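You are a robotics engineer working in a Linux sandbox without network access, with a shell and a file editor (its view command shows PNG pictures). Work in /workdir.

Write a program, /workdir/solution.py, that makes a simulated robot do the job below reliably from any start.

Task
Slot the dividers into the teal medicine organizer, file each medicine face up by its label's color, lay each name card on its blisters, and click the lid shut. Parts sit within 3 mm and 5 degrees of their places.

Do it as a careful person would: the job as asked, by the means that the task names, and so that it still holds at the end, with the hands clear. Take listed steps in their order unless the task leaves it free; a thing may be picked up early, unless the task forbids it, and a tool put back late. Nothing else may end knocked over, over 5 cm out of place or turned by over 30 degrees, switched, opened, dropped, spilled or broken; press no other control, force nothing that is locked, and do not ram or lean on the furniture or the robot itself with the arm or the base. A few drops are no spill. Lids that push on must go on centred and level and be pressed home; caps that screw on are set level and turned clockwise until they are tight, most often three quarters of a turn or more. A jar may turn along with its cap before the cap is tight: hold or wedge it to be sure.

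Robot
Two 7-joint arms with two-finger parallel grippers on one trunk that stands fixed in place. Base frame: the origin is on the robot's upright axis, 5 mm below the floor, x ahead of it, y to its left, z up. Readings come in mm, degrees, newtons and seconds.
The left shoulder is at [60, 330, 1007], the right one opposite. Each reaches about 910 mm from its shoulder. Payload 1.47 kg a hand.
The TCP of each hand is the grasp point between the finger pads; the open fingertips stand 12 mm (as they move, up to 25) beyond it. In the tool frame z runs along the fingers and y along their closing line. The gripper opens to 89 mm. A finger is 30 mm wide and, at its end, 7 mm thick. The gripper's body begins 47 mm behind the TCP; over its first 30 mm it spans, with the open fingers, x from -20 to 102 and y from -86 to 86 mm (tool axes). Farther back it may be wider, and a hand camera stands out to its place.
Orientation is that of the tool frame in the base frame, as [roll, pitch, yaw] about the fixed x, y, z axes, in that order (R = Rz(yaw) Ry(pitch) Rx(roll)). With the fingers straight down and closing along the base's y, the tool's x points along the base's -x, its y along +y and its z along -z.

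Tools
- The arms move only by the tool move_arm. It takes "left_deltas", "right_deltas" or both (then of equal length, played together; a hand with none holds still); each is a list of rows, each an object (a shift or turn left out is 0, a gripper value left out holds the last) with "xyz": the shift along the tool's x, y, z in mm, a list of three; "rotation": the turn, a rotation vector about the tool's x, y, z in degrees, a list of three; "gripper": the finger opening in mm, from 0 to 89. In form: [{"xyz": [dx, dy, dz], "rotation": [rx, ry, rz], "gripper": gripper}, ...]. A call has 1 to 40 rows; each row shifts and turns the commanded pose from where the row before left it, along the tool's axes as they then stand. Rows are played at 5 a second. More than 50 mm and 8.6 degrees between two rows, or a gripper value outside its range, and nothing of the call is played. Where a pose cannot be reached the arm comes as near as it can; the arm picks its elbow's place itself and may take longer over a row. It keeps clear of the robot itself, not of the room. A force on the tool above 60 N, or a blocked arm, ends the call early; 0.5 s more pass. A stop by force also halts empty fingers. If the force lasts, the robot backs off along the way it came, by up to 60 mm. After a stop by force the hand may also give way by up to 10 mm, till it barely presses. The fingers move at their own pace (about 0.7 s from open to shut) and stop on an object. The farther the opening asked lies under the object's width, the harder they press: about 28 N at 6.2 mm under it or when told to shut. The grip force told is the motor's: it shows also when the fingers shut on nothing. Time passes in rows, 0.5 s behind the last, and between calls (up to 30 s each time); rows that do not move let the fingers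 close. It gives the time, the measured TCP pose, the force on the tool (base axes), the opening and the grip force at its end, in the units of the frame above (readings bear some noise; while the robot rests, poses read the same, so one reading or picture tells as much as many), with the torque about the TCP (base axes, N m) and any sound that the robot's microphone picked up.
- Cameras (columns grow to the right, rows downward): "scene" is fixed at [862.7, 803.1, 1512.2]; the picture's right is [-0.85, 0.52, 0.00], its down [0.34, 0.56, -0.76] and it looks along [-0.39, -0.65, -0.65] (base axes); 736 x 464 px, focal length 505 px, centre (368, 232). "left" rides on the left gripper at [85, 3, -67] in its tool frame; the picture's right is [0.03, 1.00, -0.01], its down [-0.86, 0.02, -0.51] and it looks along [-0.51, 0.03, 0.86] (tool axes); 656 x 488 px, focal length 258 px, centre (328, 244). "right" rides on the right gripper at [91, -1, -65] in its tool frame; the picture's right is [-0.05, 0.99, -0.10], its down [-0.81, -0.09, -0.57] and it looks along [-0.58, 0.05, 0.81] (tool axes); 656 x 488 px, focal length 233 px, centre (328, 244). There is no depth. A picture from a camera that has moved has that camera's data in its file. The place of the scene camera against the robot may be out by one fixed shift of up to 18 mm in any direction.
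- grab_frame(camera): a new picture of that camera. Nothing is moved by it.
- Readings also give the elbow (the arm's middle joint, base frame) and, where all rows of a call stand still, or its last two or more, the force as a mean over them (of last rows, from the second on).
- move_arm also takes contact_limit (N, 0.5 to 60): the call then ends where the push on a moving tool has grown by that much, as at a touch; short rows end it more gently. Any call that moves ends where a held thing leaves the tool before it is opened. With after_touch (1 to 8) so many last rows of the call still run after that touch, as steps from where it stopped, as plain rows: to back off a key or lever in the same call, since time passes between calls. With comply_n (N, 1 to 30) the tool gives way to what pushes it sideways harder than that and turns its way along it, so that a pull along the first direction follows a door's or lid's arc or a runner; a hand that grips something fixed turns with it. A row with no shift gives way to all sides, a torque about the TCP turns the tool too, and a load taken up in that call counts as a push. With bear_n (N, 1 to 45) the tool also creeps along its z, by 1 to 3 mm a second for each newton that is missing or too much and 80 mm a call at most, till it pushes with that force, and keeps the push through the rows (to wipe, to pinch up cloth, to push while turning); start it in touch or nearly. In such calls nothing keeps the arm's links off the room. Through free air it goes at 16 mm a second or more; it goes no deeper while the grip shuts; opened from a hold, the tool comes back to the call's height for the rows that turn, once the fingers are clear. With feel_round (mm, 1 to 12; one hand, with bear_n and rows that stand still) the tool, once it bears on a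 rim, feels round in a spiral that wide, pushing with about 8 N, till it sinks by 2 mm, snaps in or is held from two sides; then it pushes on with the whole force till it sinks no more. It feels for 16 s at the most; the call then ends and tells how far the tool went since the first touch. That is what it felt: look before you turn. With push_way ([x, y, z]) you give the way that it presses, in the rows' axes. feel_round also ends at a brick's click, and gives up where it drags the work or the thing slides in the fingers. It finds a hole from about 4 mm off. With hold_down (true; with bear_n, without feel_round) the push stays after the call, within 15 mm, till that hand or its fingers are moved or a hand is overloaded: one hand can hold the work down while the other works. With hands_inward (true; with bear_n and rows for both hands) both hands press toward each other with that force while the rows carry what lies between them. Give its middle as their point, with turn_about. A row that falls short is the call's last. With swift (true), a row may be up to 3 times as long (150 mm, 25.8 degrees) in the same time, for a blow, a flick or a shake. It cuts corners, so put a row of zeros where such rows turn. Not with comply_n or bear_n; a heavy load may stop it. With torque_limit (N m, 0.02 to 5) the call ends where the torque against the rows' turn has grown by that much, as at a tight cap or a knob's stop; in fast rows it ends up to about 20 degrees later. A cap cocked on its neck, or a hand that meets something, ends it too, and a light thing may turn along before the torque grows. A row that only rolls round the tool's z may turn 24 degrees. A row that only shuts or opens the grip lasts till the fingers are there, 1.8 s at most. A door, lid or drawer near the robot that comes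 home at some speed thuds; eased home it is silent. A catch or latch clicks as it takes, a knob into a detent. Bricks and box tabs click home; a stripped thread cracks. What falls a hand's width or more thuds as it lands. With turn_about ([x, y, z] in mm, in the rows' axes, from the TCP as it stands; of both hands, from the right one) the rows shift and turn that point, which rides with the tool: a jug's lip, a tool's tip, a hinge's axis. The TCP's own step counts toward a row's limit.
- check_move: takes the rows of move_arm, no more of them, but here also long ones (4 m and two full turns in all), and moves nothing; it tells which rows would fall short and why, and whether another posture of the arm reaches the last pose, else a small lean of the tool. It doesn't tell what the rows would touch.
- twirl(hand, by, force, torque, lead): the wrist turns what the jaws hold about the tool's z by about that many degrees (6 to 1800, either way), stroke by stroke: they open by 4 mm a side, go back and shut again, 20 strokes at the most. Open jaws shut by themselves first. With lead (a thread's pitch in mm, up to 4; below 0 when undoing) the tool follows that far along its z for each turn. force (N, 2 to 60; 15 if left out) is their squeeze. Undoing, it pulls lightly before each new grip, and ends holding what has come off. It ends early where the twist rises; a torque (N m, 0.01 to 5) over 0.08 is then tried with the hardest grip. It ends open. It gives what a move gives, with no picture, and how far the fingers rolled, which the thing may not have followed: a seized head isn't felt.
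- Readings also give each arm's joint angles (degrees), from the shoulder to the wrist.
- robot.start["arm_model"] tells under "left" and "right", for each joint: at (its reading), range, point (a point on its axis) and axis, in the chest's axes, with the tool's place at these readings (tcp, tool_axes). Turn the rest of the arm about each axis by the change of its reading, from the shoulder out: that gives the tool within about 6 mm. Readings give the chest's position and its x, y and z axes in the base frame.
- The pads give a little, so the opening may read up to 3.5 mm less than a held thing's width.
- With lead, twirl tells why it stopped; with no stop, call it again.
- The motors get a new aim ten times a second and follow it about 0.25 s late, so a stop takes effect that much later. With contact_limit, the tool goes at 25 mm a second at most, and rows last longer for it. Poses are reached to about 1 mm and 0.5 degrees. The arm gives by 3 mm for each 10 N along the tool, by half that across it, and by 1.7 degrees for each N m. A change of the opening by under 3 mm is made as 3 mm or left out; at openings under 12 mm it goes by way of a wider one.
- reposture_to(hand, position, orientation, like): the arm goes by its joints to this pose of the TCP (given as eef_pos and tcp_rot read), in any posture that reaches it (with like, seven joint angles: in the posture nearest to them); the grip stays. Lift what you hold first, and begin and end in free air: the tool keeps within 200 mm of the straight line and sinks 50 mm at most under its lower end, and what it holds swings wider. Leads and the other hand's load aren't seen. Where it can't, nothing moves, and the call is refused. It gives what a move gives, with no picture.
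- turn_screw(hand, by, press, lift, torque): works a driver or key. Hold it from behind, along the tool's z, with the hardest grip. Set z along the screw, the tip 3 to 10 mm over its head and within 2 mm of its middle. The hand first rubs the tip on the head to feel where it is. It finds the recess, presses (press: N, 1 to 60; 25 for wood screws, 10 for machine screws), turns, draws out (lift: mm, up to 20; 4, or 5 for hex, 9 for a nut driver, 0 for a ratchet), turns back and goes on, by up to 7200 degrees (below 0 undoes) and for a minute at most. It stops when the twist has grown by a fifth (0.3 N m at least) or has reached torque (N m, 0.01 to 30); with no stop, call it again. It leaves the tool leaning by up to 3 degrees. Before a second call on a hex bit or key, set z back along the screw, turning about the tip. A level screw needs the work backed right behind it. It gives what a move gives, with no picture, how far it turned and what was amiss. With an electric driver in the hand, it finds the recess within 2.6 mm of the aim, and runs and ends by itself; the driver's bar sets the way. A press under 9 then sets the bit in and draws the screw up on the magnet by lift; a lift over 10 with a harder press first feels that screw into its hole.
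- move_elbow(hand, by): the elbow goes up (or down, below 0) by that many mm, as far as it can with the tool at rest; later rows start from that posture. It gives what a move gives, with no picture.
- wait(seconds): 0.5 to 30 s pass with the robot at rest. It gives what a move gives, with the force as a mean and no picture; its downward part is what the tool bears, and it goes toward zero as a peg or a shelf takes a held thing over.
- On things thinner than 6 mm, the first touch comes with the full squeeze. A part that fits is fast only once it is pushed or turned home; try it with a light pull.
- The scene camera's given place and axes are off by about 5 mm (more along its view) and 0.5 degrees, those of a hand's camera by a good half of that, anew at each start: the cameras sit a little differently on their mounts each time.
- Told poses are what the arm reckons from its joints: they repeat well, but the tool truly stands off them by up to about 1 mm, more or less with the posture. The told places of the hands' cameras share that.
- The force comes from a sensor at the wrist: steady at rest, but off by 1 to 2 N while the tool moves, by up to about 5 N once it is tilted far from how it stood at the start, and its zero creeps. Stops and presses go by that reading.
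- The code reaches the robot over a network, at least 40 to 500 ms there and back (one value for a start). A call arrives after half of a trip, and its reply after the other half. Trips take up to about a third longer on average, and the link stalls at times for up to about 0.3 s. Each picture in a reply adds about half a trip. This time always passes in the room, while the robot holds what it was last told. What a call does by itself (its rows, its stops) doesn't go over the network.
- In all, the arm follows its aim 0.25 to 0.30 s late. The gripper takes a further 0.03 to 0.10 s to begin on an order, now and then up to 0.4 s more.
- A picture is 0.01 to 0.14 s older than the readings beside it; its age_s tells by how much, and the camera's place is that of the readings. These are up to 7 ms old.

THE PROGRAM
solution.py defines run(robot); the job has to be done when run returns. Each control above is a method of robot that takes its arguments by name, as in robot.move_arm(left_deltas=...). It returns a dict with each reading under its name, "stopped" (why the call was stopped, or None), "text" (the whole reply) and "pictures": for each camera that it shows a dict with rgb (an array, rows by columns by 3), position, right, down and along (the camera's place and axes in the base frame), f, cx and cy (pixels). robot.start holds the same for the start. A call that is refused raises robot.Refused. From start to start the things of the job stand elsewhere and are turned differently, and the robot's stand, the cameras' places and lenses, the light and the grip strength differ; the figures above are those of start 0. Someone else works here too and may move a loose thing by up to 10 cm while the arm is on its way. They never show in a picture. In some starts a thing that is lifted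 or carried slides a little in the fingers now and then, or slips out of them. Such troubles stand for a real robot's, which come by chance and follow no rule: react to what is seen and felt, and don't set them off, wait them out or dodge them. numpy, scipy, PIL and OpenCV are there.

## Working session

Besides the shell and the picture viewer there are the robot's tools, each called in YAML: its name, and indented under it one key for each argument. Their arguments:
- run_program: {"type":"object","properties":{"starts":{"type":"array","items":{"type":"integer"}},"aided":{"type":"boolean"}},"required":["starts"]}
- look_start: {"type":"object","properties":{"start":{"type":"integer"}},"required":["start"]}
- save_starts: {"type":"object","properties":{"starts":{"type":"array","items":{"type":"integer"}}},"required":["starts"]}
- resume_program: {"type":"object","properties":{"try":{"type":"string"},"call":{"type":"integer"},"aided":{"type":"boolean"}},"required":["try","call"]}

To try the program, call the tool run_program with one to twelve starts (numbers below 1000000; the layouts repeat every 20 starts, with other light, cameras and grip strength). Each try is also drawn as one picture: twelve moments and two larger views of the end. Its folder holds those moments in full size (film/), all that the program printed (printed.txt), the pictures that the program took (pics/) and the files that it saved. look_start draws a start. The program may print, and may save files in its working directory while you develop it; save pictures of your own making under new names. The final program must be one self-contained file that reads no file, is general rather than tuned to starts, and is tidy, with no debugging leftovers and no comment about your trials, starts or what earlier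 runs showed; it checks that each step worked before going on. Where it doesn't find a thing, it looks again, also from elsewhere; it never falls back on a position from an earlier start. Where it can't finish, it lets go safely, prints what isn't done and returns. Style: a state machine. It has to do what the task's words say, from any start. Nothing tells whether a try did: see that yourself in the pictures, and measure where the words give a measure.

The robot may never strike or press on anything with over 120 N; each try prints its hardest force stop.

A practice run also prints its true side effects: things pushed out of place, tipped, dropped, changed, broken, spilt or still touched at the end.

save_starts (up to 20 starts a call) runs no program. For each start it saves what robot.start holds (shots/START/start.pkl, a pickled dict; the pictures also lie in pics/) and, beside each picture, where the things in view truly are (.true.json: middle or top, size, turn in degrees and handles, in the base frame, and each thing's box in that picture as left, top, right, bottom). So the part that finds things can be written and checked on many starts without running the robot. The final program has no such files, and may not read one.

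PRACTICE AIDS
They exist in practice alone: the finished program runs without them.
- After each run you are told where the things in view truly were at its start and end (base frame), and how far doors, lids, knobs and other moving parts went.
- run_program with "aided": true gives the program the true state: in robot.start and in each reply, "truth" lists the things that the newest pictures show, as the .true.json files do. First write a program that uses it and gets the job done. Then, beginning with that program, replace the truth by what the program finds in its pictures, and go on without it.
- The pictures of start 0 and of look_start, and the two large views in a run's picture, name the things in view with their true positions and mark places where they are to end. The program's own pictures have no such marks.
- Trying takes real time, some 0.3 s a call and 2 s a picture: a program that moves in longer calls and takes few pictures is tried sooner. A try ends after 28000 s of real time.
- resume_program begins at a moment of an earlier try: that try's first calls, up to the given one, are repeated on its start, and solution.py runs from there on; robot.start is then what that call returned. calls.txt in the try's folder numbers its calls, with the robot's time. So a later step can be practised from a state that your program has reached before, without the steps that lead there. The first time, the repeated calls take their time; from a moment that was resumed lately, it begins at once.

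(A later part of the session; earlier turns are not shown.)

```bash
cd /workdir && cat dev/src/e_*.py dev/src/f_*.py
```

```text
# --------------------------------------------------------------------------
# Pictures
# --------------------------------------------------------------------------

# The middle and half width of each colour's hue, and the saturations over which it sets in.
HUES = {"red": (-1, 16, 0.2, 0.55), "yellow": (50, 12, 0.3, 0.7), "green": (143, 27, 0.1, 0.3),
        "teal": (178, 30, 0.08, 0.25), "blue": (222, 20, 0.14, 0.36),
        "purple": (266, 28, 0.1, 0.35), "pink": (331, 22, 0.1, 0.32), "wood": (28, 14, 0.25, 0.5)}
ANY = "any"         # stands for a face that is just brighter or darker than what is round it
FAINT = "faint"     # the same for a white face, where a slight difference has to do


def ramp(values, zero, one):
    return np.clip((values - zero) / (one - zero), 0, 1)


def neutralizing(colours):
    """The gains that make some colours gray on the whole, the dark and the glaring left out."""
    total = colours[np.abs(colours.max(axis=1) - 165.0) < 75].sum(axis=0) + 1000.0
    return total.mean() / total


def disc(width):
    return cv2.getStructuringElement(cv2.MORPH_ELLIPSE, (width, width))


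def sample(image, pixels):
    """An image's values between its pixels."""
    rows = pixels.reshape(-1, pixels.shape[-2], 2).astype(np.float32)
    values = cv2.remap(image, rows, None, cv2.INTER_LINEAR, borderMode=cv2.BORDER_REPLICATE)
    return values.reshape(pixels.shape[:-1] + image.shape[2:])


def likeness(rgb, colour):
    """How much each pixel is of a colour, from 0 to 1; for ANY, how bright it is."""
    hue, saturation, value = cv2.split(cv2.cvtColor(rgb, cv2.COLOR_RGB2HSV))
    if colour == ANY:
        return ramp(value, 40, 240)
    if colour == FAINT:
        return rgb.min(axis=2) / 50
    if colour == "blank":
        smooth = np.log(cv2.GaussianBlur(rgb.min(axis=2), (0, 0), 0.8) + 40)
        relief = cv2.morphologyEx(smooth, cv2.MORPH_GRADIENT, disc(5))
        return ramp(saturation, 0.4, 0.05) * ramp(value, 40, 100) * ramp(relief, 0.08, 0.025)
    if colour == "black":
        return ramp(value, 115, 35)
    if colour == "white":
        return ramp(saturation, 0.36, 0.1) * ramp(value, 40, 140)
    if colour == "white line":
        whiteness = rgb.min(axis=2)
        ridge = cv2.morphologyEx(whiteness, cv2.MORPH_TOPHAT, disc(9))
        return ramp(ridge / (whiteness + 30), 0.02, 0.25) ** 0.7 * likeness(rgb, "white")
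    if colour == "teal line":
        coolness = np.log((rgb[..., 1] + rgb[..., 2] + 40) / (2 * rgb[..., 0] + 40))
        return ramp(cv2.morphologyEx(coolness, cv2.MORPH_TOPHAT, disc(15)), 0.03, 0.2)
    middle, half_width, pale, full = HUES[colour]
    return (ramp(np.abs(wrap(hue - middle)), half_width + 5, half_width - 5)
            * ramp(saturation, pale, full) * ramp(saturation * value, 8, 20))


class View:
    """A hand camera's picture, with the hand as it stood."""

    def __init__(self, eye, picture):
        self.eye, self.rgb = eye, picture["rgb"].astype(np.float32)
        self.focal, self.centre = picture["f"], np.array([picture["cx"], picture["cy"]]) - 0.5
        self.tool, self.opening = camera_pose(picture) @ inv(eye.told_mount), eye.arm.opening
        self.screens = [*self.tool @ swollen(gripper_blocks(self.opening)[:10], 2)]
        self.tints = {}

    @property
    def camera(self):
        return self.tool @ self.eye.mount

    def project(self, points):
        seen = moved(inv(self.camera), points)
        return seen[..., :2] / np.maximum(seen[..., 2:], 1) * self.focal + self.centre

    def lift(self, pixels, height):
        """Where the rays through pixels meet a level plane."""
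        camera, slopes = self.camera, (np.asarray(pixels) - self.centre) / self.focal
        rays = slopes @ camera[:3, :2].T + camera[:3, 2]
        return camera[:3, 3] + rays * (height - camera[2, 3]) / np.minimum(rays[..., 2:], -0.05)

    def behind(self, screens):
        """The same view, with more blocks that hide things."""
        view = copy.copy(self)
        view.screens = [*self.screens, *screens]
        return view

    def shows(self, points):
        """Which points are in the picture, and behind neither the gripper nor a screen."""
        framed = (np.abs(self.project(points) - self.centre) < self.centre - 4).all(axis=-1)
        inverse = inv(np.reshape(self.screens, (-1, 4, 4)))
        start = (inverse @ self.camera[:, 3])[:, :3, None]
        way = inverse[:, :3, :3] @ (points - self.camera[:3, 3]).T + 1e-9
        crossings = (-1 - start) / way, (1 - start) / way
        enter, leave = np.minimum(*crossings).max(axis=1), np.maximum(*crossings).min(axis=1)
        return framed & ~((0 < enter) & (enter < np.minimum(leave, 0.98))).any(axis=0)

    def tint(self, colour):
        if colour not in self.tints:
            rgb = cv2.GaussianBlur(self.rgb, (0, 0), 0.7) * np.float32(self.eye.gains)
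            self.tints[colour] = np.float32(likeness(rgb, colour))
        return self.tints[colour]


def camera_pose(picture):
    pose = shift(*picture["position"])
    axes = np.transpose([picture["right"], picture["down"], picture["along"]])
    pose[:3, :3] = Rotation.from_matrix(axes).as_matrix()
    return pose


class Patch:
    """A prism of one colour, hanging from the middle of its top face; flat if it has no depth."""

    def __init__(self, colour, frame, size, round=False, spacing=2.5, sides=range(4)):
        self.colour, self.frame, self.size = colour, frame, (*size, 0)[:3]
        if round:
            angles = np.linspace(0, 2 * np.pi, int(np.pi * size[0] / spacing), endpoint=False)
            self.normals = np.stack([np.cos(angles), np.sin(angles), 0 * angles], axis=1)
            self.points = self.normals * size[0] / 2
        else:
            rim = [(turn("z", 90 * side)[:3, :3], size[side % 2] / 2, along)
                   for side in sides for along in spread(size[1 - side % 2], spacing)]
            self.normals = np.array([axes[:, 0] for axes, _, _ in rim])
            self.points = np.array([axes @ (out, along, 0) for axes, out, along in rim])

    def excess(self, inside, outside):
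        return np.abs(inside - outside) if self.colour in (ANY, FAINT) else inside - outside

    def outline(self, eye):
        """Points of its silhouette as seen from eye, with the ways out of it and along it."""
        eye = moved(inv(self.frame), eye)
        facing = ((eye - self.points) * self.normals).sum(axis=1) > 0
        points = self.points - np.outer(facing, (0, 0, self.size[2]))
        axes, count = self.frame[:3, :3].T, len(points) * (eye[2] > 0.2 * norm(eye))
        return np.array([moved(self.frame, points), self.normals @ axes,
                         np.cross((0, 0, 1), self.normals) @ axes])[:, :count]


def spread(length, spacing):
    """Places at about that spacing along a stretch that lies evenly about zero."""
    count = max(1, round(length / spacing))
    return ((np.arange(count) + 0.5) / count - 0.5) * length


@dataclass
class Model:
    """What a thing looks like: its patches, and the blocks of its own that may hide them."""
    patches: list
    blocks: tuple = ()

    def outlines(self, view, pose):
        """Each patch, with as much of its outline as the view shows."""
        eye = moved(inv(pose), view.camera[:3, 3])
        view = view.behind([pose @ part for part in self.blocks])
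        for patch in self.patches:
            outline = patch.outline(eye)
            outline = outline[:, view.shows(moved(pose, outline[0]))]
            if outline.size:
                yield patch, outline


@dataclass
class Edges:
    """Points of a model, and the edges that were found for them in a view."""
    view: View
    points: np.ndarray
    pixels: np.ndarray
    normals: np.ndarray
    weights: np.ndarray

    def misses(self, pose):
        return ((self.view.project(moved(pose, self.points)) - self.pixels) * self.normals).sum(1)


def find_edges(view, model, pose, reach):
    """Looks across a model's outline, reach pixels each way, for where its colour ends."""
    found = [(np.zeros((0, 3)), np.zeros((0, 2)), np.zeros((0, 2)), np.zeros(0))]
    steps = np.arange(-reach - 2, reach + 2.1, 0.5)
    for patch, (points, outward, along) in model.outlines(view, pose):
        pixels, beyond, ahead = view.project(moved(pose, [points, points + outward, points + along]))
        normals = unit(ahead - pixels) @ ((0, 1), (-1, 0))
        normals *= np.sign(((beyond - pixels) * normals).sum(axis=1, keepdims=True))
        lines = pixels[:, None] + steps[:, None] * normals[:, None]
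        tint, rgb = sample(view.tint(patch.colour), lines), sample(view.rgb, lines)
        drop = np.clip(2 * patch.excess(tint[:, :-8], tint[:, 8:]), 0, 1)
        slope = norm(rgb[:, 3:-5] - rgb[:, 5:-3], axis=-1)
        rating = drop * np.sqrt(slope) * (1 - 0.6 * np.abs(steps[4:-4]) / reach)
        peaks = slope[:, 1:-1] >= np.maximum(slope[:, :-2], slope[:, 2:])
        rows, best = np.arange(len(points)), (rating[:, 1:-1] * peaks).argmax(axis=1)
        before, peak, after = (slope[rows, best + i] for i in range(3))
        offsets = steps[best + 5] + 0.25 * np.clip(
            (after - before) / (2 * peak - before - after + 1e-6), -1, 1)
        found.append((points, pixels + offsets[:, None] * normals, normals,
                      drop[rows, best + 1] * peaks[rows, best]))
    return Edges(view, *map(np.concatenate, zip(*found)))


def contrast(views, model, pose, margin, offsets=((0, 0, 0),)):
    """For offsets from a pose: how much more colour lies inside the outline than outside."""
    total, count = np.zeros(len(offsets)), 10
    for view in views:
        for patch, (points, outward, _) in model.outlines(view, pose):
            inside, outside = (
                sample(view.tint(patch.colour),
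                       view.project(moved(pose, points + way * outward) + np.array(offsets)[:, None]))
                for way in (-min(margin, min(patch.size[:2]) / 2), margin))
            total += patch.excess(inside, outside).sum(axis=1)
            count += len(points)
    return total / count


def search(views, model, guesses, span, step):
    """The pose with the best contrast on a grid about any of the guesses."""
    grid = np.arange(-span, span + 0.1, step)
    offsets = np.array([(x, y, 0) for x in grid for y in grid])
    ratings = np.array([contrast(views, model, guess, max(step, 2.5), offsets)
                        for guess in guesses])
    guess, offset = np.unravel_index(ratings.argmax(), ratings.shape)
    return shift(*offsets[offset]) @ guesses[guess]


def softened(misses, reach):
    """Misses in pixels, such that their squares grow ever more slowly beyond a part of reach."""
    return np.sign(misses) * np.sqrt(np.log1p((4 * misses / reach) ** 2))


@dataclass
class Fit:
    pose: np.ndarray
    share: float    # of the visible outline that lies on edges
    count: int      # of such outline points
    rating: float = 0.0


def refine(views, model, pose, rise=0.0, lean=0.0, reaches=(8, 4, 2.5)):
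    """Fits a model to the views' edges, its height free by about rise and its tilt by lean."""
    def posed(change):
        turned = spin(change[3:] * (lean, lean, 1))
        turned[:3, 3] = pose[:3, 3] + change[:3] * (1, 1, rise)
        return turned @ shift(*-pose[:3, 3]) @ pose

    change = np.zeros(6)
    for reach in reaches:
        edges = [find_edges(view, model, posed(change), reach) for view in views]
        change = least_squares(
            lambda change: np.concatenate(
                [change * (0.05, 0.05, 3, 3, 3, 0.05)]
                + [e.weights * softened(e.misses(posed(change)), reach) for e in edges]),
            change, max_nfev=12).x
    hits = np.concatenate([(e.weights > 0.3) & (np.abs(e.misses(posed(change))) < 1.5) for e in edges])
    return Fit(posed(change), hits.sum() / max(len(hits), 1), hits.sum())


def vetted(views, model, pose):
    """A pose as the two views bear it out that do so best, each with a small error of its own."""
    fits = [refine([view], model, pose, reaches=(4, 2.5)) for view in views]
    for view, fit in zip(views, fits):
        fit.rating = fit.share * contrast([view], model, fit.pose, 2.5)[0]
    first, second = sorted(fits + [Fit(pose, 0, 0)] * 2, key=lambda fit: -fit.rating)[:2]
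    return Fit(pose, (first.share + second.share) / 2, first.count + second.count,
               (first.rating + second.rating) / 2)


class Eye:
    """A hand's camera, with its place on the hand and its white balance."""

    def __init__(self, robot, arm):
        self.robot, self.arm = robot, arm
        picture = robot.start["pictures"][arm.name]
        self.mount = self.told_mount = inv(arm.pose) @ camera_pose(picture)
        self.gains = neutralizing(picture["rgb"].reshape(-1, 3)) ** 0.65
        self.first = View(self, picture)

    def look(self):
        return View(self, self.robot.grab_frame(camera=self.arm.name)["pictures"][self.arm.name])

    def find_mount(self, views):
        """Corrects the camera's place by where the views show the wide open fingers."""
        view = copy.copy(views[0])
        view.rgb, view.screens, view.tints = np.max([v.rgb for v in views], axis=0), [], {}
        fit = refine([view], finger_model(view.opening), view.tool, rise=30, reaches=(16, 10, 5, 2.5))
        if fit.share > 0.8:
            self.mount = inv(fit.pose) @ view.camera
        return fit.share > 0.8

    def balance(self, view, box):
        """Takes the black and white parts of the floor labels for neutral."""
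        points = moved(box, [(x + 13.5 + a, y + b, FLOOR) for x in ROWS for y in COLUMNS
                             for a in spread(27, 1.5) for b in spread(54, 1.5)])
        points = points[view.behind(box @ swollen(ORGANIZER, 3)).shows(points)]
        self.gains, view.tints = neutralizing(sample(view.rgb, view.project(points))), {}


# --------------------------------------------------------------------------
# What things look like, and finding them
# --------------------------------------------------------------------------

SIGHT = 450.0       # beyond this from the camera the small things are too small to tell


def finger_model(opening):
    """The edges of the open fingers that the hand's own camera sees against the room."""
    model = []
    for side in (-1, 1):
        front = shift(15, side * (opening / 2 + 5), 3.5) @ turn("y", 90)
        pad = shift(-1.2, side * opening / 2, -2) @ turn("z", -90 * side) @ turn("y", 90)
        model += [Patch("black", front, (15, 5), spacing=0.8, sides=(2, 2 - side)),
                  Patch("black", pad, (26, 26), spacing=2, sides=(2, 2 + side))]
    return Model(model)


def organizer_model(scene):
    """The outline but for the hinge's side, and the labels; with the lid down, the outline."""
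    if scene.lid < 60:
        return Model([Patch("teal", shift(z=RIM + 3), (154, 234, RIM + 1))])
    model = [Patch("teal", shift(z=RIM), (2 * HALF_DEPTH, 2 * HALF_WIDTH, RIM),
                   spacing=5, sides=(1, 2, 3))]
    model += [Patch("white", shift(x + 13.5, y, FLOOR), (33, 60), spacing=5)
              for x in ROWS for y in COLUMNS]
    for colour, (x, y) in scene.labels.items():
        model += [Patch(colour, shift(x - 11.5, y, FLOOR), (17, 60), spacing=5),
                  Patch(colour, shift(x + 35, y, 29.8) @ turn("y", -90), (16, 60), spacing=5)]
    return Model(model, scene.contents())


def lid_model():
    rims = (80, -116.5, (140, 2)), (80, 116.5, (140, 2)), (154, 0, (2, 220))
    return Model([Patch("teal line", shift(x, y, -2) @ turn("x", face), size, spacing=6)
                  for x, y, size in rims for face in (0, 180)])


def thing_model(kind, colour):
    top = shift(z=kind.size[2] / 2)
    if kind is BUNDLE:
        return Model([Patch(colour, turn("z", 1.5) @ shift(x, y, 7.7), (9, 9), round=True)
                      for x in (-16, 0, 16) for y in (-8, 8)])
    if kind is DIVIDER:
        faces = [(top, 69, (0, 2))] + [
            (turn("z", side) @ shift(34.5, 0, 2.5) @ turn("y", 90), 31, (0,)) for side in (0, 180)]
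        return Model([Patch("white line", frame, (length, 2), spacing=spacing, sides=sides)
                      for frame, length, ends in faces
                      for spacing, sides in ((2.5, (1, 3)), (0.5, ends))])
    if kind is CARD:
        return Model([Patch(colour, top, kind.size[:2])])
    size = np.subtract(kind.size, 1.8 * kind.round)
    return Model([Patch(colour, top, size, kind.round), Patch(ANY, top, size[:2], kind.round)])


def blobs(mask, gap):
    """The pixels of a mask's areas, largest first; gaps of some pixels don't part them."""
    groups = cv2.connectedComponents(cv2.dilate(np.uint8(mask), disc(gap)))[1] * mask
    sizes = np.bincount(groups.ravel())[1:]
    return [np.argwhere(groups == i + 1)[:, ::-1] for i in np.argsort(-sizes)[:12] if sizes[i] > 60]


def strokes(view):
    """The ends of the thin white lines in a picture."""
    mask = np.uint8(view.tint("white line") > 0.4)
    lines = cv2.HoughLinesP(mask, 1, np.pi / 180, 25, minLineLength=25, maxLineGap=2)
    return [] if lines is None else list(lines.reshape(-1, 2, 2))


def footprint(view, pixels, height):
    """The level pose, length and width of the rectangle round pixels that lie at a height."""
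    (x, y), (a, b), angle = cv2.minAreaRect(np.float32(view.lift(pixels, height)[:, :2]))
    return level(x, y, height, angle + 90 * (a < b)), max(a, b), min(a, b)


def find_organizer(view):
    """The organizer's pose from one picture; its size there tells how far below it stands."""
    model, best = organizer_model(Scene()), Fit(None, 0, 0)
    teal = binary_fill_holes(binary_closing(view.tint("teal") > 0.5, disc(5)))
    for pixels in blobs(binary_opening(teal, disc(11)), 1)[:2]:
        drop = 100 * 245 / footprint(view, pixels, view.camera[2, 3] - 100)[1]
        for side in (-90, 90):
            guesses = [footprint(view, pixels, view.camera[2, 3] - drop * scale)[0]
                       @ level(0, 0, -RIM / 2, side + angle)
                       for scale in (0.84, 0.92, 1, 1.08) for angle in (-7, 0, 7)]
            pose = search([view], model, guesses, 30, 6)
            fit = refine([view], model, pose, rise=60, reaches=(10, 7, 4, 2.5))
            if fit.share > 0.6 and fit.count > max(best.count, 120):
                best = fit
    return best


def fit_organizer(views, scene):
    """The organizer's pose, looked for ever farther from where it was."""
    model = organizer_model(scene)
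    fits = []
    for span, step, angles in ((9, 3, (0,)), (30, 5, (-6, 0, 6)), (120, 6, range(-30, 31, 6))):
        pose = search(views, model, [scene.box @ turn("z", a) for a in angles], span, step)
        fits.append(refine(views, model, pose, rise=2.0 * (scene.lid > 60)))
        if fits[-1].share > 0.75 and fits[-1].count > 100:
            break
    return max(fits, key=lambda fit: fit.share * fit.count)


def lid_angle(views, box):
    angles, model = np.arange(80, 150, 1.0), lid_model()
    ratings = [contrast(views, model, box @ lid_frame(angle), 4)[0] for angle in angles]
    return angles[np.convolve(ratings, (1, 2, 1), "same").argmax()]


def read_labels(view, box):
    """Each colour's compartment, by the floor labels; None if one of them is not plain."""
    cells = list(itertools.product(ROWS, COLUMNS))
    bands = moved(box, [[(x - 7 + a, y + b, FLOOR) for a in spread(5, 1) for b in spread(40, 2)]
                        for x, y in cells])
    match = np.array([sample(view.tint(colour), view.project(bands)).mean(axis=1)
                      for colour in MEDICINES])
    colours, places = linear_sum_assignment(-match)
    if match[colours, places].min() > 0.4:
        return {colour: cells[place] for colour, place in zip(MEDICINES, places)}
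    return None


def fit_thing(views, kind, colour, guesses, span=8, sweep=12):
    """The best fit for a thing within span mm and sweep degrees of any of the guesses."""
    model = thing_model(kind, colour)
    step, angle = (1.5, 2.5) if kind is DIVIDER else (2.5, 7.5)
    angles = [0] if kind.round else spread(2 * sweep + angle, angle)
    guesses = [guess @ turn("z", angle) for guess in guesses for angle in angles]
    return refine(views, model, search(views, model, guesses, span, step), reaches=(6, 4, 2.5))


def sightings(view, kind, colour, height):
    """Poses at which one picture seems to show a thing whose middle is at a height."""
    guesses = []
    for pixels in strokes(view) if kind is DIVIDER else blobs(view.tint(colour) > 0.5, 11):
        pose, length, width = footprint(view, pixels, height + kind.size[2] / 2 * (kind is DIVIDER))
        pose[2, 3] = height
        if (0.55 < length / kind.size[0] < 3 and width > 0.4 * kind.size[1] - 1
                and apart(pose, view.camera) < SIGHT
                and not any(apart(pose, other) < 6 for other in guesses)):
            guesses.append(pose)
            span = max(10, abs(length - kind.size[0]) / 2)
            fit = fit_thing([view], kind, colour, [pose], span, 3 if kind is DIVIDER else 90)
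            if fit.share > 0.4:
                yield fit.pose


def settle(views, kind, colour, pose, scene):
    """Fits a thing with its height free, and sets it on the rest that this height tells."""
    model = thing_model(kind, colour)
    fit = refine(views, model, pose, rise=15, reaches=(6, 4, 2.5))
    rests = (FLOOR,) if scene.contains(fit.pose) else kind.rests
    gap = min((scene.counter + rest + kind.size[2] / 2 - fit.pose[2, 3] for rest in rests), key=abs)
    ray = fit.pose[:3, 3] - views[0].camera[:3, 3]
    resting = refine(views, model, shift(*ray * gap / ray[2]) @ fit.pose, reaches=(4, 2.5))
    fit = vetted(views, model, (resting if abs(gap) < 3.5 or resting.share > fit.share - 0.1 else fit).pose)
    plain = fit.share > (0.62 if kind is DIVIDER else 0.42) and fit.count > 50
    if kind is DIVIDER and scene.contains(pose) and abs((inv(scene.box) @ pose)[1, 0]) > 0.5:
        plain = plain and blankness(views, fit.pose) > 0.3      # else it is a label's margin
    walls = scene.box @ np.array([*ORGANIZER, HINGE @ block((-4, 6), (-115, 115), (-43, 0))])
    return fit if plain and clearance(fit.pose, walls) > 3 else None


def measure(views, thing, scene):
    """A thing's fit in close views, if even the last of them shows it about where it was."""
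    rough = fit_thing(views, thing.kind, thing.colour, [thing.pose])
    fit = settle(views, thing.kind, thing.colour, rough.pose, scene)
    if not fit or refine(views[-1:], thing_model(thing.kind, thing.colour), fit.pose).share < 0.25:
        return None
    if thing.kind.round:
        fit.pose[:3, :3] = thing.pose[:3, :3]
    return fit


def nearest(views, pose, count):
    """The views that show a place from nearest by."""
    showing = [view for view in views if view.shows(pose[None, :3, 3])[0]]
    return sorted(showing, key=lambda view: apart(pose, view.camera))[:count]


def find_things(views, kind, colour, scene):
    """Where the views agree on things of that kind and colour, the plainest first."""
    found = []
    for view in views:
        for pose in sightings(view, kind, colour, scene.counter + kind.rests[0] + kind.size[2] / 2):
            near = nearest(views, pose @ shift(z=kind.size[2] / 2), 3)
            fit = len(near) > 1 and settle(near, kind, colour, pose, scene)
            if fit:
                found.append((fit.rating, fit.pose))
    things = []
    for rating, pose in sorted(found, key=lambda option: -option[0]):
        plain = rating > (0.38 if kind is DIVIDER else 0.14)
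        if plain and all(apart(pose, thing.pose) > 18 for thing in things):
            yaw = heading(inv(scene.box) @ pose) + 90
            things.append(Thing(kind, colour, pose @ turn("z", wrap(yaw, 180) - yaw)))
    return things


def find_holder(views, scene):
    """The dividers' holder, under those that stand in it or where it was; None if not seen."""
    dividers = [thing.pose for thing in scene.loose(DIVIDER)]
    guesses = [thing.pose for thing in scene.loose(HOLDER)] + [
        level(*pose[:2, 3], scene.counter + HOLDER.size[2] / 2, heading(pose) + 90) @ shift(slot)
        for pose in dividers if tilt(pose) < 5 for slot in (-48, -16, 16, 48)]
    views = [view.behind([pose @ swollen(DIVIDER.block, 1) for pose in dividers]) for view in views]
    fits = [fit_thing(near, HOLDER, "wood", [guess], sweep=0)
            for guess in guesses if (near := nearest(views, guess, 3))]
    fit = max((fit for fit in fits if fit.share > 0.45), key=lambda fit: fit.share, default=None)
    return fit and Thing(HOLDER, "wood", fit.pose)
```

```bash
cd /workdir && cat dev/src/g_*.py
```

```text
# --------------------------------------------------------------------------
# Things that have fallen and lie any way up
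# --------------------------------------------------------------------------

VOXEL = 3.0


def body_model(kind, colour):
    """A thing's silhouette as a block, from whichever side."""
    patches = []
    for frame in [turn("x", a) for a in (0, 90, 180, 270)] + [turn("y", a) for a in (90, 270)]:
        size = np.abs(kind.size @ frame[:3, :3])
        if min(size[:2]) > 5:
            patches.append(Patch(FAINT if kind is DIVIDER else colour,
                                 frame @ shift(z=size[2] / 2), size))
    return Model(patches)


def section(size, margin):
    """Points all over the level section of a block, short of its sides by a margin."""
    return np.array([(x, y, 0) for x in spread(size[0] - 2 * margin, 1.5)
                     for y in spread(size[1] - 2 * margin, 1.5)])


def coloured(views, colour, points):
    """How much each point seems to have a colour, in the views that show it."""
    total, weights = 0.3, 1.0
    for view in views:
        weight = view.shows(points) * (1000 / norm(points - view.camera[:3, 3], axis=1)) ** 2
        total = total + weight * sample(view.tint(colour), view.project(points))
        weights = weights + weight
    return total / weights


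def blankness(views, pose):
    """How plain and white a divider's face would be at that pose."""
    frame, size = DIVIDER.broadside
    return coloured(views, "blank", moved(pose @ frame, section(size, 3))).mean()


def fallen_guesses(views, kind, colour, scene):
    """Poses at which a thing's section fills space that has its colour in all views."""
    frame, size = kind.broadside
    grid = moved(scene.box, np.mgrid[-170:200:VOXEL, -450:480:VOXEL, 2:50:VOXEL].transpose(1, 2, 3, 0))
    cloud = np.float32([coloured(views, colour, slab.reshape(-1, 3)) for slab in grid])
    cloud = cloud.reshape(grid.shape[:3])
    samples = section(size, 3), Patch(colour, frame, size + 3, spacing=1).points
    bins, options = [spread(29 * VOXEL, VOXEL)[1:] - VOXEL / 2] * 3, []
    tips = [turn("x", a) for a in range(-75, 91, 15)] + [turn("y", a) for a in range(-75, 91, 15) if a]
    for yaw, tip in itertools.product(range(0, 180, 12), tips):
        axes = turn("z", yaw) @ tip
        inside, outside = (np.histogramdd(moved(axes, s), bins)[0] / len(s) for s in samples)
        ratings = fftconvolve(cloud, np.float32(inside - 0.8 * outside), "same")
        lowest = np.abs(axes[2, :3]) @ size / 2 - 4
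        ratings[grid[..., 2] < scene.counter + lowest] = 0
        middle = grid.reshape(-1, 3)[ratings.argmax()]
        options.append((ratings.max(), level(*middle, heading(scene.box)) @ axes @ inv(frame)))
    guesses = []
    for _, pose in sorted(options, key=lambda option: -option[0]):
        if sum(apart(pose, other) < 20 for other in guesses) < 4:
            guesses.append(pose)
    return guesses[:32]


def squareness(views, pose):
    """How much squarer a divider's corners are at its top than at its bottom, where they are cut."""
    sums = np.full((2, 2), 50.0)
    for view in views:
        own = refine([view], body_model(DIVIDER, "white"), pose, rise=6, lean=6, reaches=(3, 2)).pose
        for end, (row, edge) in itertools.product((-1, 1), enumerate((-1, 1))):
            points = moved(own, [(end * (34.5 - inset), 0, edge * (18 - inset)) for inset in (4, 0.7, -1.5)])
            if view.shows(points).all():
                inside, corner, outside = sample(view.rgb, view.project(points))
                step = outside - inside
                sums[row] += np.array([(corner - inside) @ step, step @ step]) / (1 + step @ step / 1600)
    bottom, top = sums[:, 0] / sums[:, 1]
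    return bottom - top


def settle_fallen(views, kind, colour, pose, scene):
    """Fits a fallen thing freely, lays it level if it nearly is, and tells its top from its bottom."""
    model = body_model(kind, colour)
    pose = refine(views, model, pose, rise=30, lean=30, reaches=(8, 6, 4, 2.5)).pose
    axis = np.abs(pose[2, :3]).argmax()
    if abs(pose[2, axis]) > np.cos(np.radians(6)):
        levelling = spin(np.degrees(np.cross(pose[:3, axis], (0, 0, np.sign(pose[2, axis])))))
        pose[:3, :3] = levelling[:3, :3] @ pose[:3, :3]
        pose = refine(views, model, pose, rise=30, reaches=(4, 2.5)).pose
        rests = (FLOOR, RIM) if scene.contains(pose) else (0, HOLDER.size[2])
        gap = min((scene.counter + rest + kind.size[axis] / 2 - pose[2, 3] for rest in rests), key=abs)
        pose = refine(views, model, shift(z=gap * (abs(gap) < 4)) @ pose, reaches=(4, 2.5)).pose
    fit = vetted(views, model, pose)
    fill = blankness(views, pose)
    if fit.share < 0.68 or fit.count < 60 or fill < 0.5:
        return None
    return replace(fit, pose=pose @ turn("x", 180 * (squareness(views, pose) < 0)),
                   rating=refine(views, model, pose, reaches=(2.5,)).share * fill ** 2)


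def find_fallen(views, kind, colour, scene):
    """Where things of that kind and colour lie other than upright, the plainest first."""
    fits = [settle_fallen(near, kind, colour, guess, scene)
            for guess in fallen_guesses(views, kind, "blank", scene) if (near := nearest(views, guess, 5))]
    things = []
    for fit in sorted(filter(None, fits), key=lambda fit: -fit.rating):
        if fit.rating > 0.28 and all(apart(fit.pose, thing.pose) > 45 for thing in things):
            things.append(Thing(kind, colour, fit.pose))
    return [thing for thing in things if thing.fallen]


def with_fallen(views, standing, scene):
    """The fallen dividers, and those of the standing ones that are not just their edges."""
    screens = [*scene.box @ scene.contents(), *(t.pose @ swollen(DIVIDER.block, 1) for t in standing)]
    fallen = find_fallen([view.behind(screens) for view in views], DIVIDER, "white", scene)
    plates = np.reshape([thing.pose @ DIVIDER.block for thing in fallen], (-1, 4, 4))
    return fallen + [thing for thing in standing
                     if clearance(thing.pose @ block((-9, 9), (-1, 1), (8, 14)), plates) > 2]
```

```bash
cd /workdir && cat dev/src/h_*.py
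```

```text
# --------------------------------------------------------------------------
# The job, as a state machine
# --------------------------------------------------------------------------

class State(enum.Enum):
    """Each value names the method of Job that does the step and gives the next state."""
    LOCATE = "locate"
    SURVEY = "survey"
    SEARCH = "search"
    CHOOSE = "choose"
    DRAG = "drag"
    APPROACH = "approach"
    GRASP = "grasp"
    HAND_OVER = "hand_over"
    CARRY = "carry"
    PLACE = "place"
    CHECK = "check"
    SWING_LID = "swing_lid"
    LATCH = "latch"
    LET_GO = "let_go"
    RETIRE = "retire"
    END = "end"


# Rounds of looking: x, and y to the arm's side, in the organizer's frame; distance; twist.
TOURS = (((20, 0, 150, 45), (-40, 260, 180, 40), (20, 330, 180, 80),
          (80, 330, 180, 160), (130, 190, 180, 160), (-30, 60, 150, 120)),
         ((0, 30, 150, 80), (-40, 200, 180, 60), (130, 260, 180, 40),
          (20, 330, 180, 120), (90, 190, 180, 160), (-20, 90, 150, 150)),
         ((-20, -20, 150, 110), (-90, 150, 190, 40), (0, 420, 220, 60),
          (120, 330, 200, 120), (-100, 330, 180, 140), (20, 70, 150, 50)))

# Where a divider is tried about its slot, along it and across it.
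NUDGES = (0, 0), (0, 0), (2.5, 0), (-2.5, 0), (0, 1.5), (0, -1.5), (5, 0), (-5, 0)


class Job:
    MAX_TRIES = 12      # for one errand
    MAX_LID_TRIES = 10
    MAX_SETBACKS = 25

    def __init__(self, robot):
        self.robot = robot
        self.arms = [Arm(robot, "left"), Arm(robot, "right")]
        self.eyes = {arm: Eye(robot, arm) for arm in self.arms}
        self.tours = {arm: itertools.cycle(TOURS) for arm in self.arms}
        self.scene = Scene()
        self.arm = self.arms[0]     # the one at work
        self.errand = self.thing = self.plan = None
        self.held = None            # the grip that holds the thing
        self.latched = False
        self.setbacks = self.lid_tries = self.misses = 0

    def run(self):
        state = State.LOCATE
        while state is not State.END:
            try:
                state = getattr(self, state.value)()
            except (Setback, self.robot.Refused) as setback:
                print(f"{state.value}: {setback}")
                self.setbacks += 1
                given_up = self.setbacks > self.MAX_SETBACKS + 2
                state = (State.END if state is State.RETIRE
                         else State.RETIRE if given_up else State.LET_GO)
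        undone = [str(e) for e in self.scene.errands if not e.done] + ["lid"] * (not self.latched)
        if not self.scene.errands:
            print("Nothing is done: the organizer and its labels were not made out.")
        elif undone:
            print("Not done: " + ", ".join(undone))
        else:
            print("The organizer is filled and shut.")

    # ---- moving

    def heed(self, stopped):
        if stopped and SLIPPED in stopped:
            self.held = None
            raise Setback(f"the {self.errand} slipped out of the fingers")
        return stopped

    def move(self, path, opening=None, **options):
        """A move that nothing should stop."""
        if stopped := self.heed(self.arm.follow(path, opening, **options)):
            raise Setback(stopped)

    def feel(self, path, limit, step=5.0):
        """A slow move; tells whether a touch ended it."""
        return bool(self.heed(self.arm.feel(path, limit, step)))

    def route(self, target, opening=None):
        arm = self.arm
        movers = [*gripper_blocks(arm.opening)]
        if opening is not None:
            movers += [*gripper_blocks(opening)]
        if self.held and self.held.arm is arm:
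            movers.append(inv(self.held.hold) @ self.thing.kind.block)
        hands = [a.pose @ gripper_blocks(a.opening) for a in self.arms if a is not arm]
        obstacles = np.concatenate([self.scene.obstacles(but=self.held and self.thing), *hands])
        return plan_route(arm, target, np.array(movers), self.scene, obstacles)

    def travel(self, target, opening=None):
        """Takes the working hand through free air to the target."""
        self.move(self.route(target, opening), opening, rest=1)
        if apart(self.arm.pose, target) > 10:
            raise Setback(f"the {self.arm.name} hand fell short")

    def park(self, arm):
        """Takes a hand out of the way, and there straightens an arm that has wound itself up."""
        self.arm, height = arm, self.scene.counter + 260
        target = arm.pose_at(np.array([*arm.shoulder[:2] + (240, 210 * arm.side), height,
                                       np.clip(arm.stance[3], 60, 300), 0, 0]))
        if apart(arm.pose, target) > 30:
            self.move(self.route(target), rest=1)
        if arm.winding > 20 and arm.pose[2, 3] > height - 35:
            arm.unwind(target)

    def use(self, arm):
        """Sets an arm to work, with the other one parked."""
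        for other in sorted(self.arms, key=lambda other: other is not self.arm):
            if other is not arm or (arm.winding > 55 and not self.held):
                self.park(other)
        self.arm = arm

    def withdraw(self):
        if self.arm.pose[2, 3] < self.scene.counter + 230:
            self.arm.feel([backed_off(self.arm.pose, 3), backed_off(self.arm.pose)], 12)

    # ---- looking

    def look(self):
        view = self.eyes[self.arm].look()
        if self.held:
            load = view.tool @ inv(self.held.hold) @ swollen(self.thing.kind.block, 2)
            return view.behind([load])
        return view

    def track_organizer(self, view):
        """Takes the organizer's pose from a view, if that shows it plainly."""
        fit = fit_organizer([view], self.scene)
        plain = fit.share > 0.5 and fit.count > 80
        if plain:
            self.scene.box = fit.pose
        return plain

    def aside(self, tool):
        """A clear pose near a tool's pose from which a second picture tells more."""
        obstacles, gripper = self.scene.obstacles(), gripper_blocks(60)
        offsets = [(x, y, 25) for x in (-45, 0) for y in (-50, 50)] + [(0, 0, 50)]
        poses = [shift(*moved(turn("z", heading(tool)), offset)) @ tool for offset in offsets]
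        return min(poses, key=lambda pose: (
            self.arm.strain(pose) + crowding(clearance(pose @ gripper, obstacles), 15)
            - apart(pose, tool) / 5 + apart(pose, self.arm.pose) / 100))

    def vantage(self, arm, point, distance, twist):
        """A pose whose fingers point at the point, leaning no more than the reach asks for."""
        obstacles, gripper = self.scene.obstacles(), gripper_blocks(89)
        axis = turn("z", arm.azimuth(point) - 90)[:2, 0]
        for lean, extra in itertools.product(range(0, 50, 5), (0, 40, 80)):
            pose = backed_off(arm.pose_at(np.array([*point, twist, *axis * lean])), distance + extra)
            if arm.strain(pose) < 4 and clearance(pose @ gripper, obstacles) > 15:
                return pose
        return None

    def tour(self, arm):
        """Pictures of the organizer and of the counter on an arm's side of it."""
        self.use(arm)
        views = []
        for x, y, distance, twist in next(self.tours[arm]):
            pose = self.vantage(arm, moved(self.scene.box, (x, y * arm.side, 0)), distance, twist)
            if pose is not None:
                self.travel(pose, 89)
                views.append(self.look())
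                if len(views) == 1:
                    self.track_organizer(views[0])
        if not views:
            raise Setback(f"the {arm.name} hand cannot get over the work")
        return views

    def take_stock(self, views, fallen=False):
        """Notes the lid's angle and the things that are still to be filed; tells if all are seen."""
        scene = self.scene
        scene.lid = lid_angle(views, scene.box)
        views = [view.behind(scene.box @ ORGANIZER) for view in views]
        scene.things = scene.loose(HOLDER)
        wanted = collections.Counter((e.kind, e.colour) for e in scene.errands if not e.done)
        for (kind, colour), count in wanted.items():
            filed = [e for e in scene.errands if e.done and e.kind is kind]
            loose = [thing for thing in find_things(views, kind, colour, scene)
                     if all(scene.offset(thing.pose, e)[0] > 10 for e in filed)][:count]
            if fallen and kind is DIVIDER:
                loose = with_fallen(views, loose, scene)[:count]
            scene.things += loose
            wanted[kind, colour] -= len(loose)
        if holder := find_holder(views, scene):
            scene.things = [thing for thing in scene.things if thing.kind is not HOLDER] + [holder]
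        return not wanted.total()

    def accept(self, thing, errand):
        """Ticks an errand off if its thing was set down by hand and sits in its place."""
        distance, angle = self.scene.offset(thing.pose, errand)
        allowance = 1 + 0.15 * max(0, errand.placings - 1)
        if (errand.set_down and errand.wants(thing)
                and distance < 2.5 * allowance and angle < 4.2 * allowance):
            errand.done = True
            self.scene.things.remove(thing)
            if distance > 3 or angle > 5:
                print(f"The {errand} stays {distance:.1f} mm and {angle:.0f} degrees off its place.")
        return errand.done

    # ---- gripping

    def reach_in(self, grip, tool):
        """Brings the open fingers round the thing; beside a flat one they go down to the ground."""
        arm = grip.arm
        touched = (self.feel([backed_off(tool, STANDOFF - 15), backed_off(tool, 8)], 4)
                   or self.feel([backed_off(tool, -9 * grip.flat)], 3, 2 if grip.flat else 4))
        if touched and (inv(tool) @ arm.pose)[2, 3] < -3:
            self.scene.shunned.append(tool)
            raise Setback(f"the hand met something on its way to the {self.errand}")
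        if grip.flat:
            growth = fingertip(grip.width + 3) - fingertip(arm.opening)
            self.move([backed_off(arm.pose, growth)], grip.width + 3, rest=1)
            self.feel([backed_off(arm.pose, -4)], 3, step=1)

    def shut_on(self, grip):
        """Shuts the fingers on the thing, on a delicate one by small steps."""
        arm, kind, width = grip.arm, self.thing.kind, grip.width
        if kind.gentle:
            for opening in np.arange(width - 0.55, width - 2.5, -0.2):
                arm.grip(opening + 4, opening)
                if arm.squeeze >= kind.gentle:
                    break
        else:
            arm.grip(max(0, width - (4 if grip.flat else 2)))
        if not arm.pinches(width):
            arm.grip(grip.opening)
            self.scene.shunned.append(arm.pose)
            raise Setback(f"the fingers missed the {self.errand}")

    def take(self, grip, pose):
        """Takes the thing, which is at that pose, with a grip."""
        tool = pose @ grip.hold
        self.reach_in(grip, tool)
        self.shut_on(grip)
        error = (inv(tool) @ grip.arm.pose)[:3, 3]
        self.held = replace(grip, hold=grip.hold @ shift(error[0], 0, error[2] * (not grip.flat)))
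        self.errand.set_down, self.misses = False, 0

    def open_hand(self):
        self.arm.grip(release_opening(self.held.width))
        self.held = None

    def put_back(self):
        """Sets the thing down where it was taken; should that fail, next time under the hand."""
        grip, thing = self.held, self.thing
        tool = thing.pose @ grip.hold
        thing.pose = raised(grip.arm.pose, tool[2, 3] - grip.arm.pose[2, 3]) @ inv(grip.hold)
        self.use(grip.arm)
        if norm((tool - grip.arm.pose)[:2, 3]) > 5:
            self.travel(backed_off(tool))
        self.feel([tool], 4)
        self.open_hand()

    def seated_tool(self):
        """The tool's pose with the thing in its seat."""
        nudge = shift(*NUDGES[self.misses * (self.thing.kind is DIVIDER)])
        return self.scene.box @ nudge @ self.plan.seat @ self.held.hold

    def try_again(self):
        self.misses += 1
        if self.misses >= (len(NUDGES) if self.thing.kind is DIVIDER else 4):
            raise Setback(f"the {self.errand} does not go down to its seat")
        return State.CARRY

    # ---- states: finding the things

    def locate(self):
        """Finds the organizer roughly, moving the hands only at their height."""
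        views = [eye.first for eye in self.eyes.values()]
        stations = itertools.product(((330, -150), (380, 60), (260, -250)), self.arms)
        while (fit := max(map(find_organizer, views), key=lambda fit: fit.count)).pose is None:
            (ahead, outward), self.arm = next(stations, ((0, 0), self.arm))
            if not ahead:
                return State.END
            stance, arm = self.arm.stance, self.arm
            station = np.array([*arm.shoulder[:2] + (ahead, outward * arm.side), *stance[2:]])
            arm.follow([arm.pose_at(s) for s in np.linspace(stance, station, 8)[1:]], rest=1)
            views = [self.look()]
            arm.follow([arm.pose_at(s) for s in np.linspace(station, stance, 8)[1:]])
        self.scene.box = fit.pose
        return State.SURVEY

    def survey(self):
        """Tunes both cameras, reads the labels and finds the things."""
        scene, views = self.scene, []
        for arm, eye in self.eyes.items():
            own = self.tour(arm)
            if not eye.find_mount(own):
                raise Setback(f"the {arm.name} camera does not make out its fingers")
            box = find_organizer(own[0]).pose
            if box is None:
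                raise Setback(f"the {arm.name} camera does not make out the organizer")
            eye.balance(own[0], box)
            scene.box, scene.labels = box, read_labels(own[0], box) or scene.labels
            self.track_organizer(own[0])
            views += own
        if not scene.labels:
            raise Setback("the labels cannot be read")
        scene.errands = list_errands(scene.labels)
        return State.CHOOSE if self.take_stock(views) else State.SEARCH

    def search(self):
        """Looks round, from ever more places, till all things are seen that are still loose."""
        views = []
        for _ in TOURS:
            for arm in sorted(self.arms, key=lambda arm: arm is not self.arm):
                views += self.tour(arm)
            if self.take_stock(views, fallen=True):
                break
        return State.CHOOSE

    def choose(self):
        """Picks the next errand of the stage in hand; what lies astray in the organizer is first."""
        scene = self.scene
        for errand in scene.errands:
            any(errand.done or self.accept(thing, errand) for thing in list(scene.things))
        pending = [e for e in scene.errands if not e.done]
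        waiting = [e for e in pending if e.stage == pending[0].stage and e.tries < self.MAX_TRIES]
        if not waiting:
            return State.RETIRE if pending else State.SWING_LID
        pairs = [(errand, thing) for errand in waiting[:1 if waiting[0].kind is DIVIDER else None]
                 for thing in scene.things if errand.wants(thing)]
        pairs = [pair for pair in pairs if scene.contains(pair[1].pose)] or pairs
        options = [(plan, errand, thing) for errand, thing in pairs
                   if (plan := plan_errand(self.arms, thing, errand, scene))]
        if options:
            self.plan, self.errand, self.thing = min(options, key=lambda option: (
                not scene.astray(option[2]),
                option[0].cost + 20 * (option[0].grips[0].arm is not self.arm)))
            self.errand.tries += 1
            awkward = self.thing.fallen and self.plan.cost > 115
            return State.DRAG if awkward and self.errand.tries % 3 else State.APPROACH
        waiting[0].tries += 3
        for self.errand, self.thing in pairs:
            if self.thing.fallen:
                return State.DRAG
        print(f"choose: no {waiting[0]} is seen where a hand can take it")
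        return State.SEARCH

    # ---- states: filing one thing

    def drag(self):
        """Slides a fallen thing with the fingertips to where they can get round it."""
        arm, (start, end) = plan_drag(self.arms, self.thing, self.scene)
        self.use(arm)
        self.travel(raised(start), 0)
        if self.feel([raised(start, 40), raised(start, -8)], 3, step=3):
            self.move([raised(end, arm.pose[2, 3] - end[2, 3])], step=3, bear_n=4)
        self.move([raised(arm.pose)], step=15)
        return State.SEARCH

    def approach(self):
        """Measures the thing from beside its standoff and from there."""
        grip, thing, scene = self.plan.grips[0], self.thing, self.scene
        self.use(grip.arm)
        expected, views = thing.pose, []
        standoff = backed_off(expected @ grip.hold)
        for pose in self.aside(standoff), standoff:
            self.travel(pose, grip.opening)
            views.append(self.look().behind(scene.obstacles(but=thing, lid=False)))
        fit = (settle_fallen(views, thing.kind, thing.colour, expected, scene) if thing.fallen
               else measure(views, thing, scene))
        if not fit:
            print(f"approach: the {self.errand} is not where it was")
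            return State.SEARCH
        thing.pose = fit.pose
        if (self.accept(thing, self.errand)
                or apart(fit.pose, expected) > 7 or askew(fit.pose, expected) > 10):
            return State.CHOOSE
        return State.GRASP

    def grasp(self):
        self.take(self.plan.grips[0], self.thing.pose)
        lifted = raised if self.scene.contains(self.thing.pose) else backed_off
        self.move([lifted(self.arm.pose, distance) for distance in (5, 15, STANDOFF)], step=25)
        if not self.thing.kind.gentle and not self.arm.pinches(self.held.width):
            self.heed(SLIPPED)
        return State.HAND_OVER if self.plan.meetings else State.CARRY

    def hand_over(self):
        """Passes the thing to the other hand, which takes it from another side."""
        giver, taker, thing, plan = self.held, self.plan.grips[1], self.thing, self.plan
        self.travel(plan.meetings[0] @ giver.hold)
        pose, self.arm = giver.arm.pose @ inv(giver.hold), taker.arm
        self.travel(backed_off(pose @ taker.hold), taker.opening)
        self.take(taker, pose)
        thing.pose = thing.pose @ giver.hold @ inv(taker.hold)      # should it have to be put back
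        plan.grips, plan.meetings, self.arm = plan.grips[1:], plan.meetings[1:], giver.arm
        self.arm.grip(giver.opening)
        self.move([backed_off(self.arm.pose)], step=12)
        self.use(taker.arm)
        return State.HAND_OVER if plan.meetings else State.CARRY

    def carry(self):
        """Brings the thing over its seat, and sees from there where the organizer now stands."""
        self.travel(raised(self.seated_tool()))
        if not self.track_organizer(self.look()):
            self.travel(raised(self.seated_tool(), 2 * STANDOFF))
            if not self.track_organizer(self.look()):
                raise Setback("the organizer is not where it was")
        if apart(raised(self.seated_tool()), self.arm.pose) < 7:
            return State.PLACE
        return self.try_again()

    def place(self):
        """Lowers the thing, and lets go if it is down and the organizer has stayed put."""
        arm, scene, tool = self.arm, self.scene, self.seated_tool()
        self.move([raised(tool, 50)], step=10)
        self.feel([raised(tool, 45), tool], 7 if self.thing.kind is DIVIDER else 4)
        fit = refine([self.look()], organizer_model(scene), scene.box)
        short = arm.pose[2, 3] - tool[2, 3]
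        if short > 10 or fit.share < 0.3 or apart(fit.pose, scene.box) > 5:
            self.move([raised(arm.pose, STANDOFF - short)], step=10)
            return self.try_again()
        self.open_hand()
        self.errand.set_down = True
        self.errand.placings += 1
        self.move([raised(arm.pose, height) for height in (4, 12, 26, STANDOFF)], rest=1)
        return State.CHECK

    def check(self):
        """Measures how the thing sits; one that is off its place is taken up again."""
        scene, thing, view = self.scene, self.thing, self.look()
        self.track_organizer(view)
        seat = scene.box @ level(*self.errand.seat[:3, 3], heading(self.plan.seat))
        fit = fit_thing([view.behind(scene.box @ scene.contents())], thing.kind, thing.colour,
                        [seat], span=5, sweep=5)
        if fit.share < 0.4:
            print(f"check: the {self.errand} is not seen in its place")
            return State.SEARCH
        thing.pose = fit.pose
        if not self.accept(thing, self.errand):
            print(f"check: the {self.errand} is off its place")
        return State.CHOOSE

    # ---- states: the lid, and the end

    def swing_lid(self):
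        """Takes the lid's edge loosely between the fingers and leads it down."""
        scene = self.scene
        self.lid_tries += 1
        arm, poses = plan_swing(self.arms, scene)
        self.use(arm)
        self.travel(poses[0], 80)
        self.track_organizer(self.look())
        arm, poses = plan_swing([arm], scene)
        self.travel(poses[0])
        for opening, path in ((80, poses[1:3]), (24, poses[3:4]), (24, poses[4:])):
            if arm.feel(path, 6, opening=opening):
                raise Setback("the lid does not swing freely")
        self.move([backed_off(arm.pose, 45)], step=6)
        scene.lid = 3
        return State.LATCH

    def over_lid(self, x, height):
        """The pose with the shut fingertips so high over the middle line of the shut lid."""
        arm, point = self.arm, self.scene.box @ shift(x, 0, LID_TOP + fingertip(0) + height)
        return min((point @ turn("z", yaw) @ DOWN for yaw in (-90, 90)),
                   key=lambda pose: abs(arm.posture(pose)[1] - arm.stance[3]))

    def feel_lid(self):
        """How far the lid stands above its shut height; None if it is not over the organizer."""
        arm, clicks = self.arm, self.arm.clicks
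        self.travel(self.over_lid(-55, 25))
        if not self.feel([self.over_lid(-55, -9)], 3, step=2):
            return None
        if arm.clicks and not clicks:       # a light catch has taken under the mere touch
            return self.feel_lid()
        return arm.pose[2, 3] - self.over_lid(-55, 0)[2, 3]

    def press_lid(self, gape):
        """Presses over the catch, a little harder each time, till it clicks."""
        arm = self.arm
        self.move([self.over_lid(x, gape + 4) for x in (-55, -69)], step=10)
        idle, clicks = arm.support, arm.clicks
        for _ in range(20):
            if arm.push(2.5) or arm.clicks > clicks or arm.support - idle > 52:
                break
        arm.push(-0.6 * max(arm.support - idle, 5))
        self.move([self.over_lid(-69, 20)], step=10)

    def latch(self):
        """Feels that the lid is down, presses it home, and feels that it stays there."""
        scene, arm = self.scene, self.arm
        self.lid_tries += 1
        self.use(arm)
        self.travel(self.over_lid(-60, 80), 0)
        scene.lid = 3
        self.track_organizer(self.look())
        gape = ajar = self.feel_lid()
        if ajar is not None and (3.2 if arm.clicks else -5) < ajar < 12:
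            self.press_lid(ajar)
            gape = self.feel_lid()
        self.move([self.over_lid(-55, 30), self.over_lid(-60, 80)], rest=1)
        if gape is None:
            scene.lid = 100
            print("latch: the lid is not down")
            return State.SEARCH if self.lid_tries < self.MAX_LID_TRIES else State.RETIRE
        pressed = scene.box
        self.track_organizer(self.look())
        if gape > max(3.2, ajar - 4.5) or apart(pressed, scene.box) > 15:
            raise Setback("the lid has not clicked shut")
        self.latched = True
        return State.RETIRE

    def let_go(self):
        """After a setback: puts a held thing back and draws the hand away."""
        if self.held:
            if self.arm is not self.held.arm:
                self.withdraw()
            self.put_back()
        self.withdraw()
        if self.setbacks > self.MAX_SETBACKS or self.lid_tries >= self.MAX_LID_TRIES:
            return State.RETIRE
        if self.lid_tries:
            return State.LATCH
        return State.SEARCH if self.scene.errands else State.SURVEY

    def retire(self):
        for arm in sorted(self.arms, key=lambda arm: arm is not self.arm):
            self.park(arm)
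        return State.END


def run(robot):
    Job(robot).run()
```

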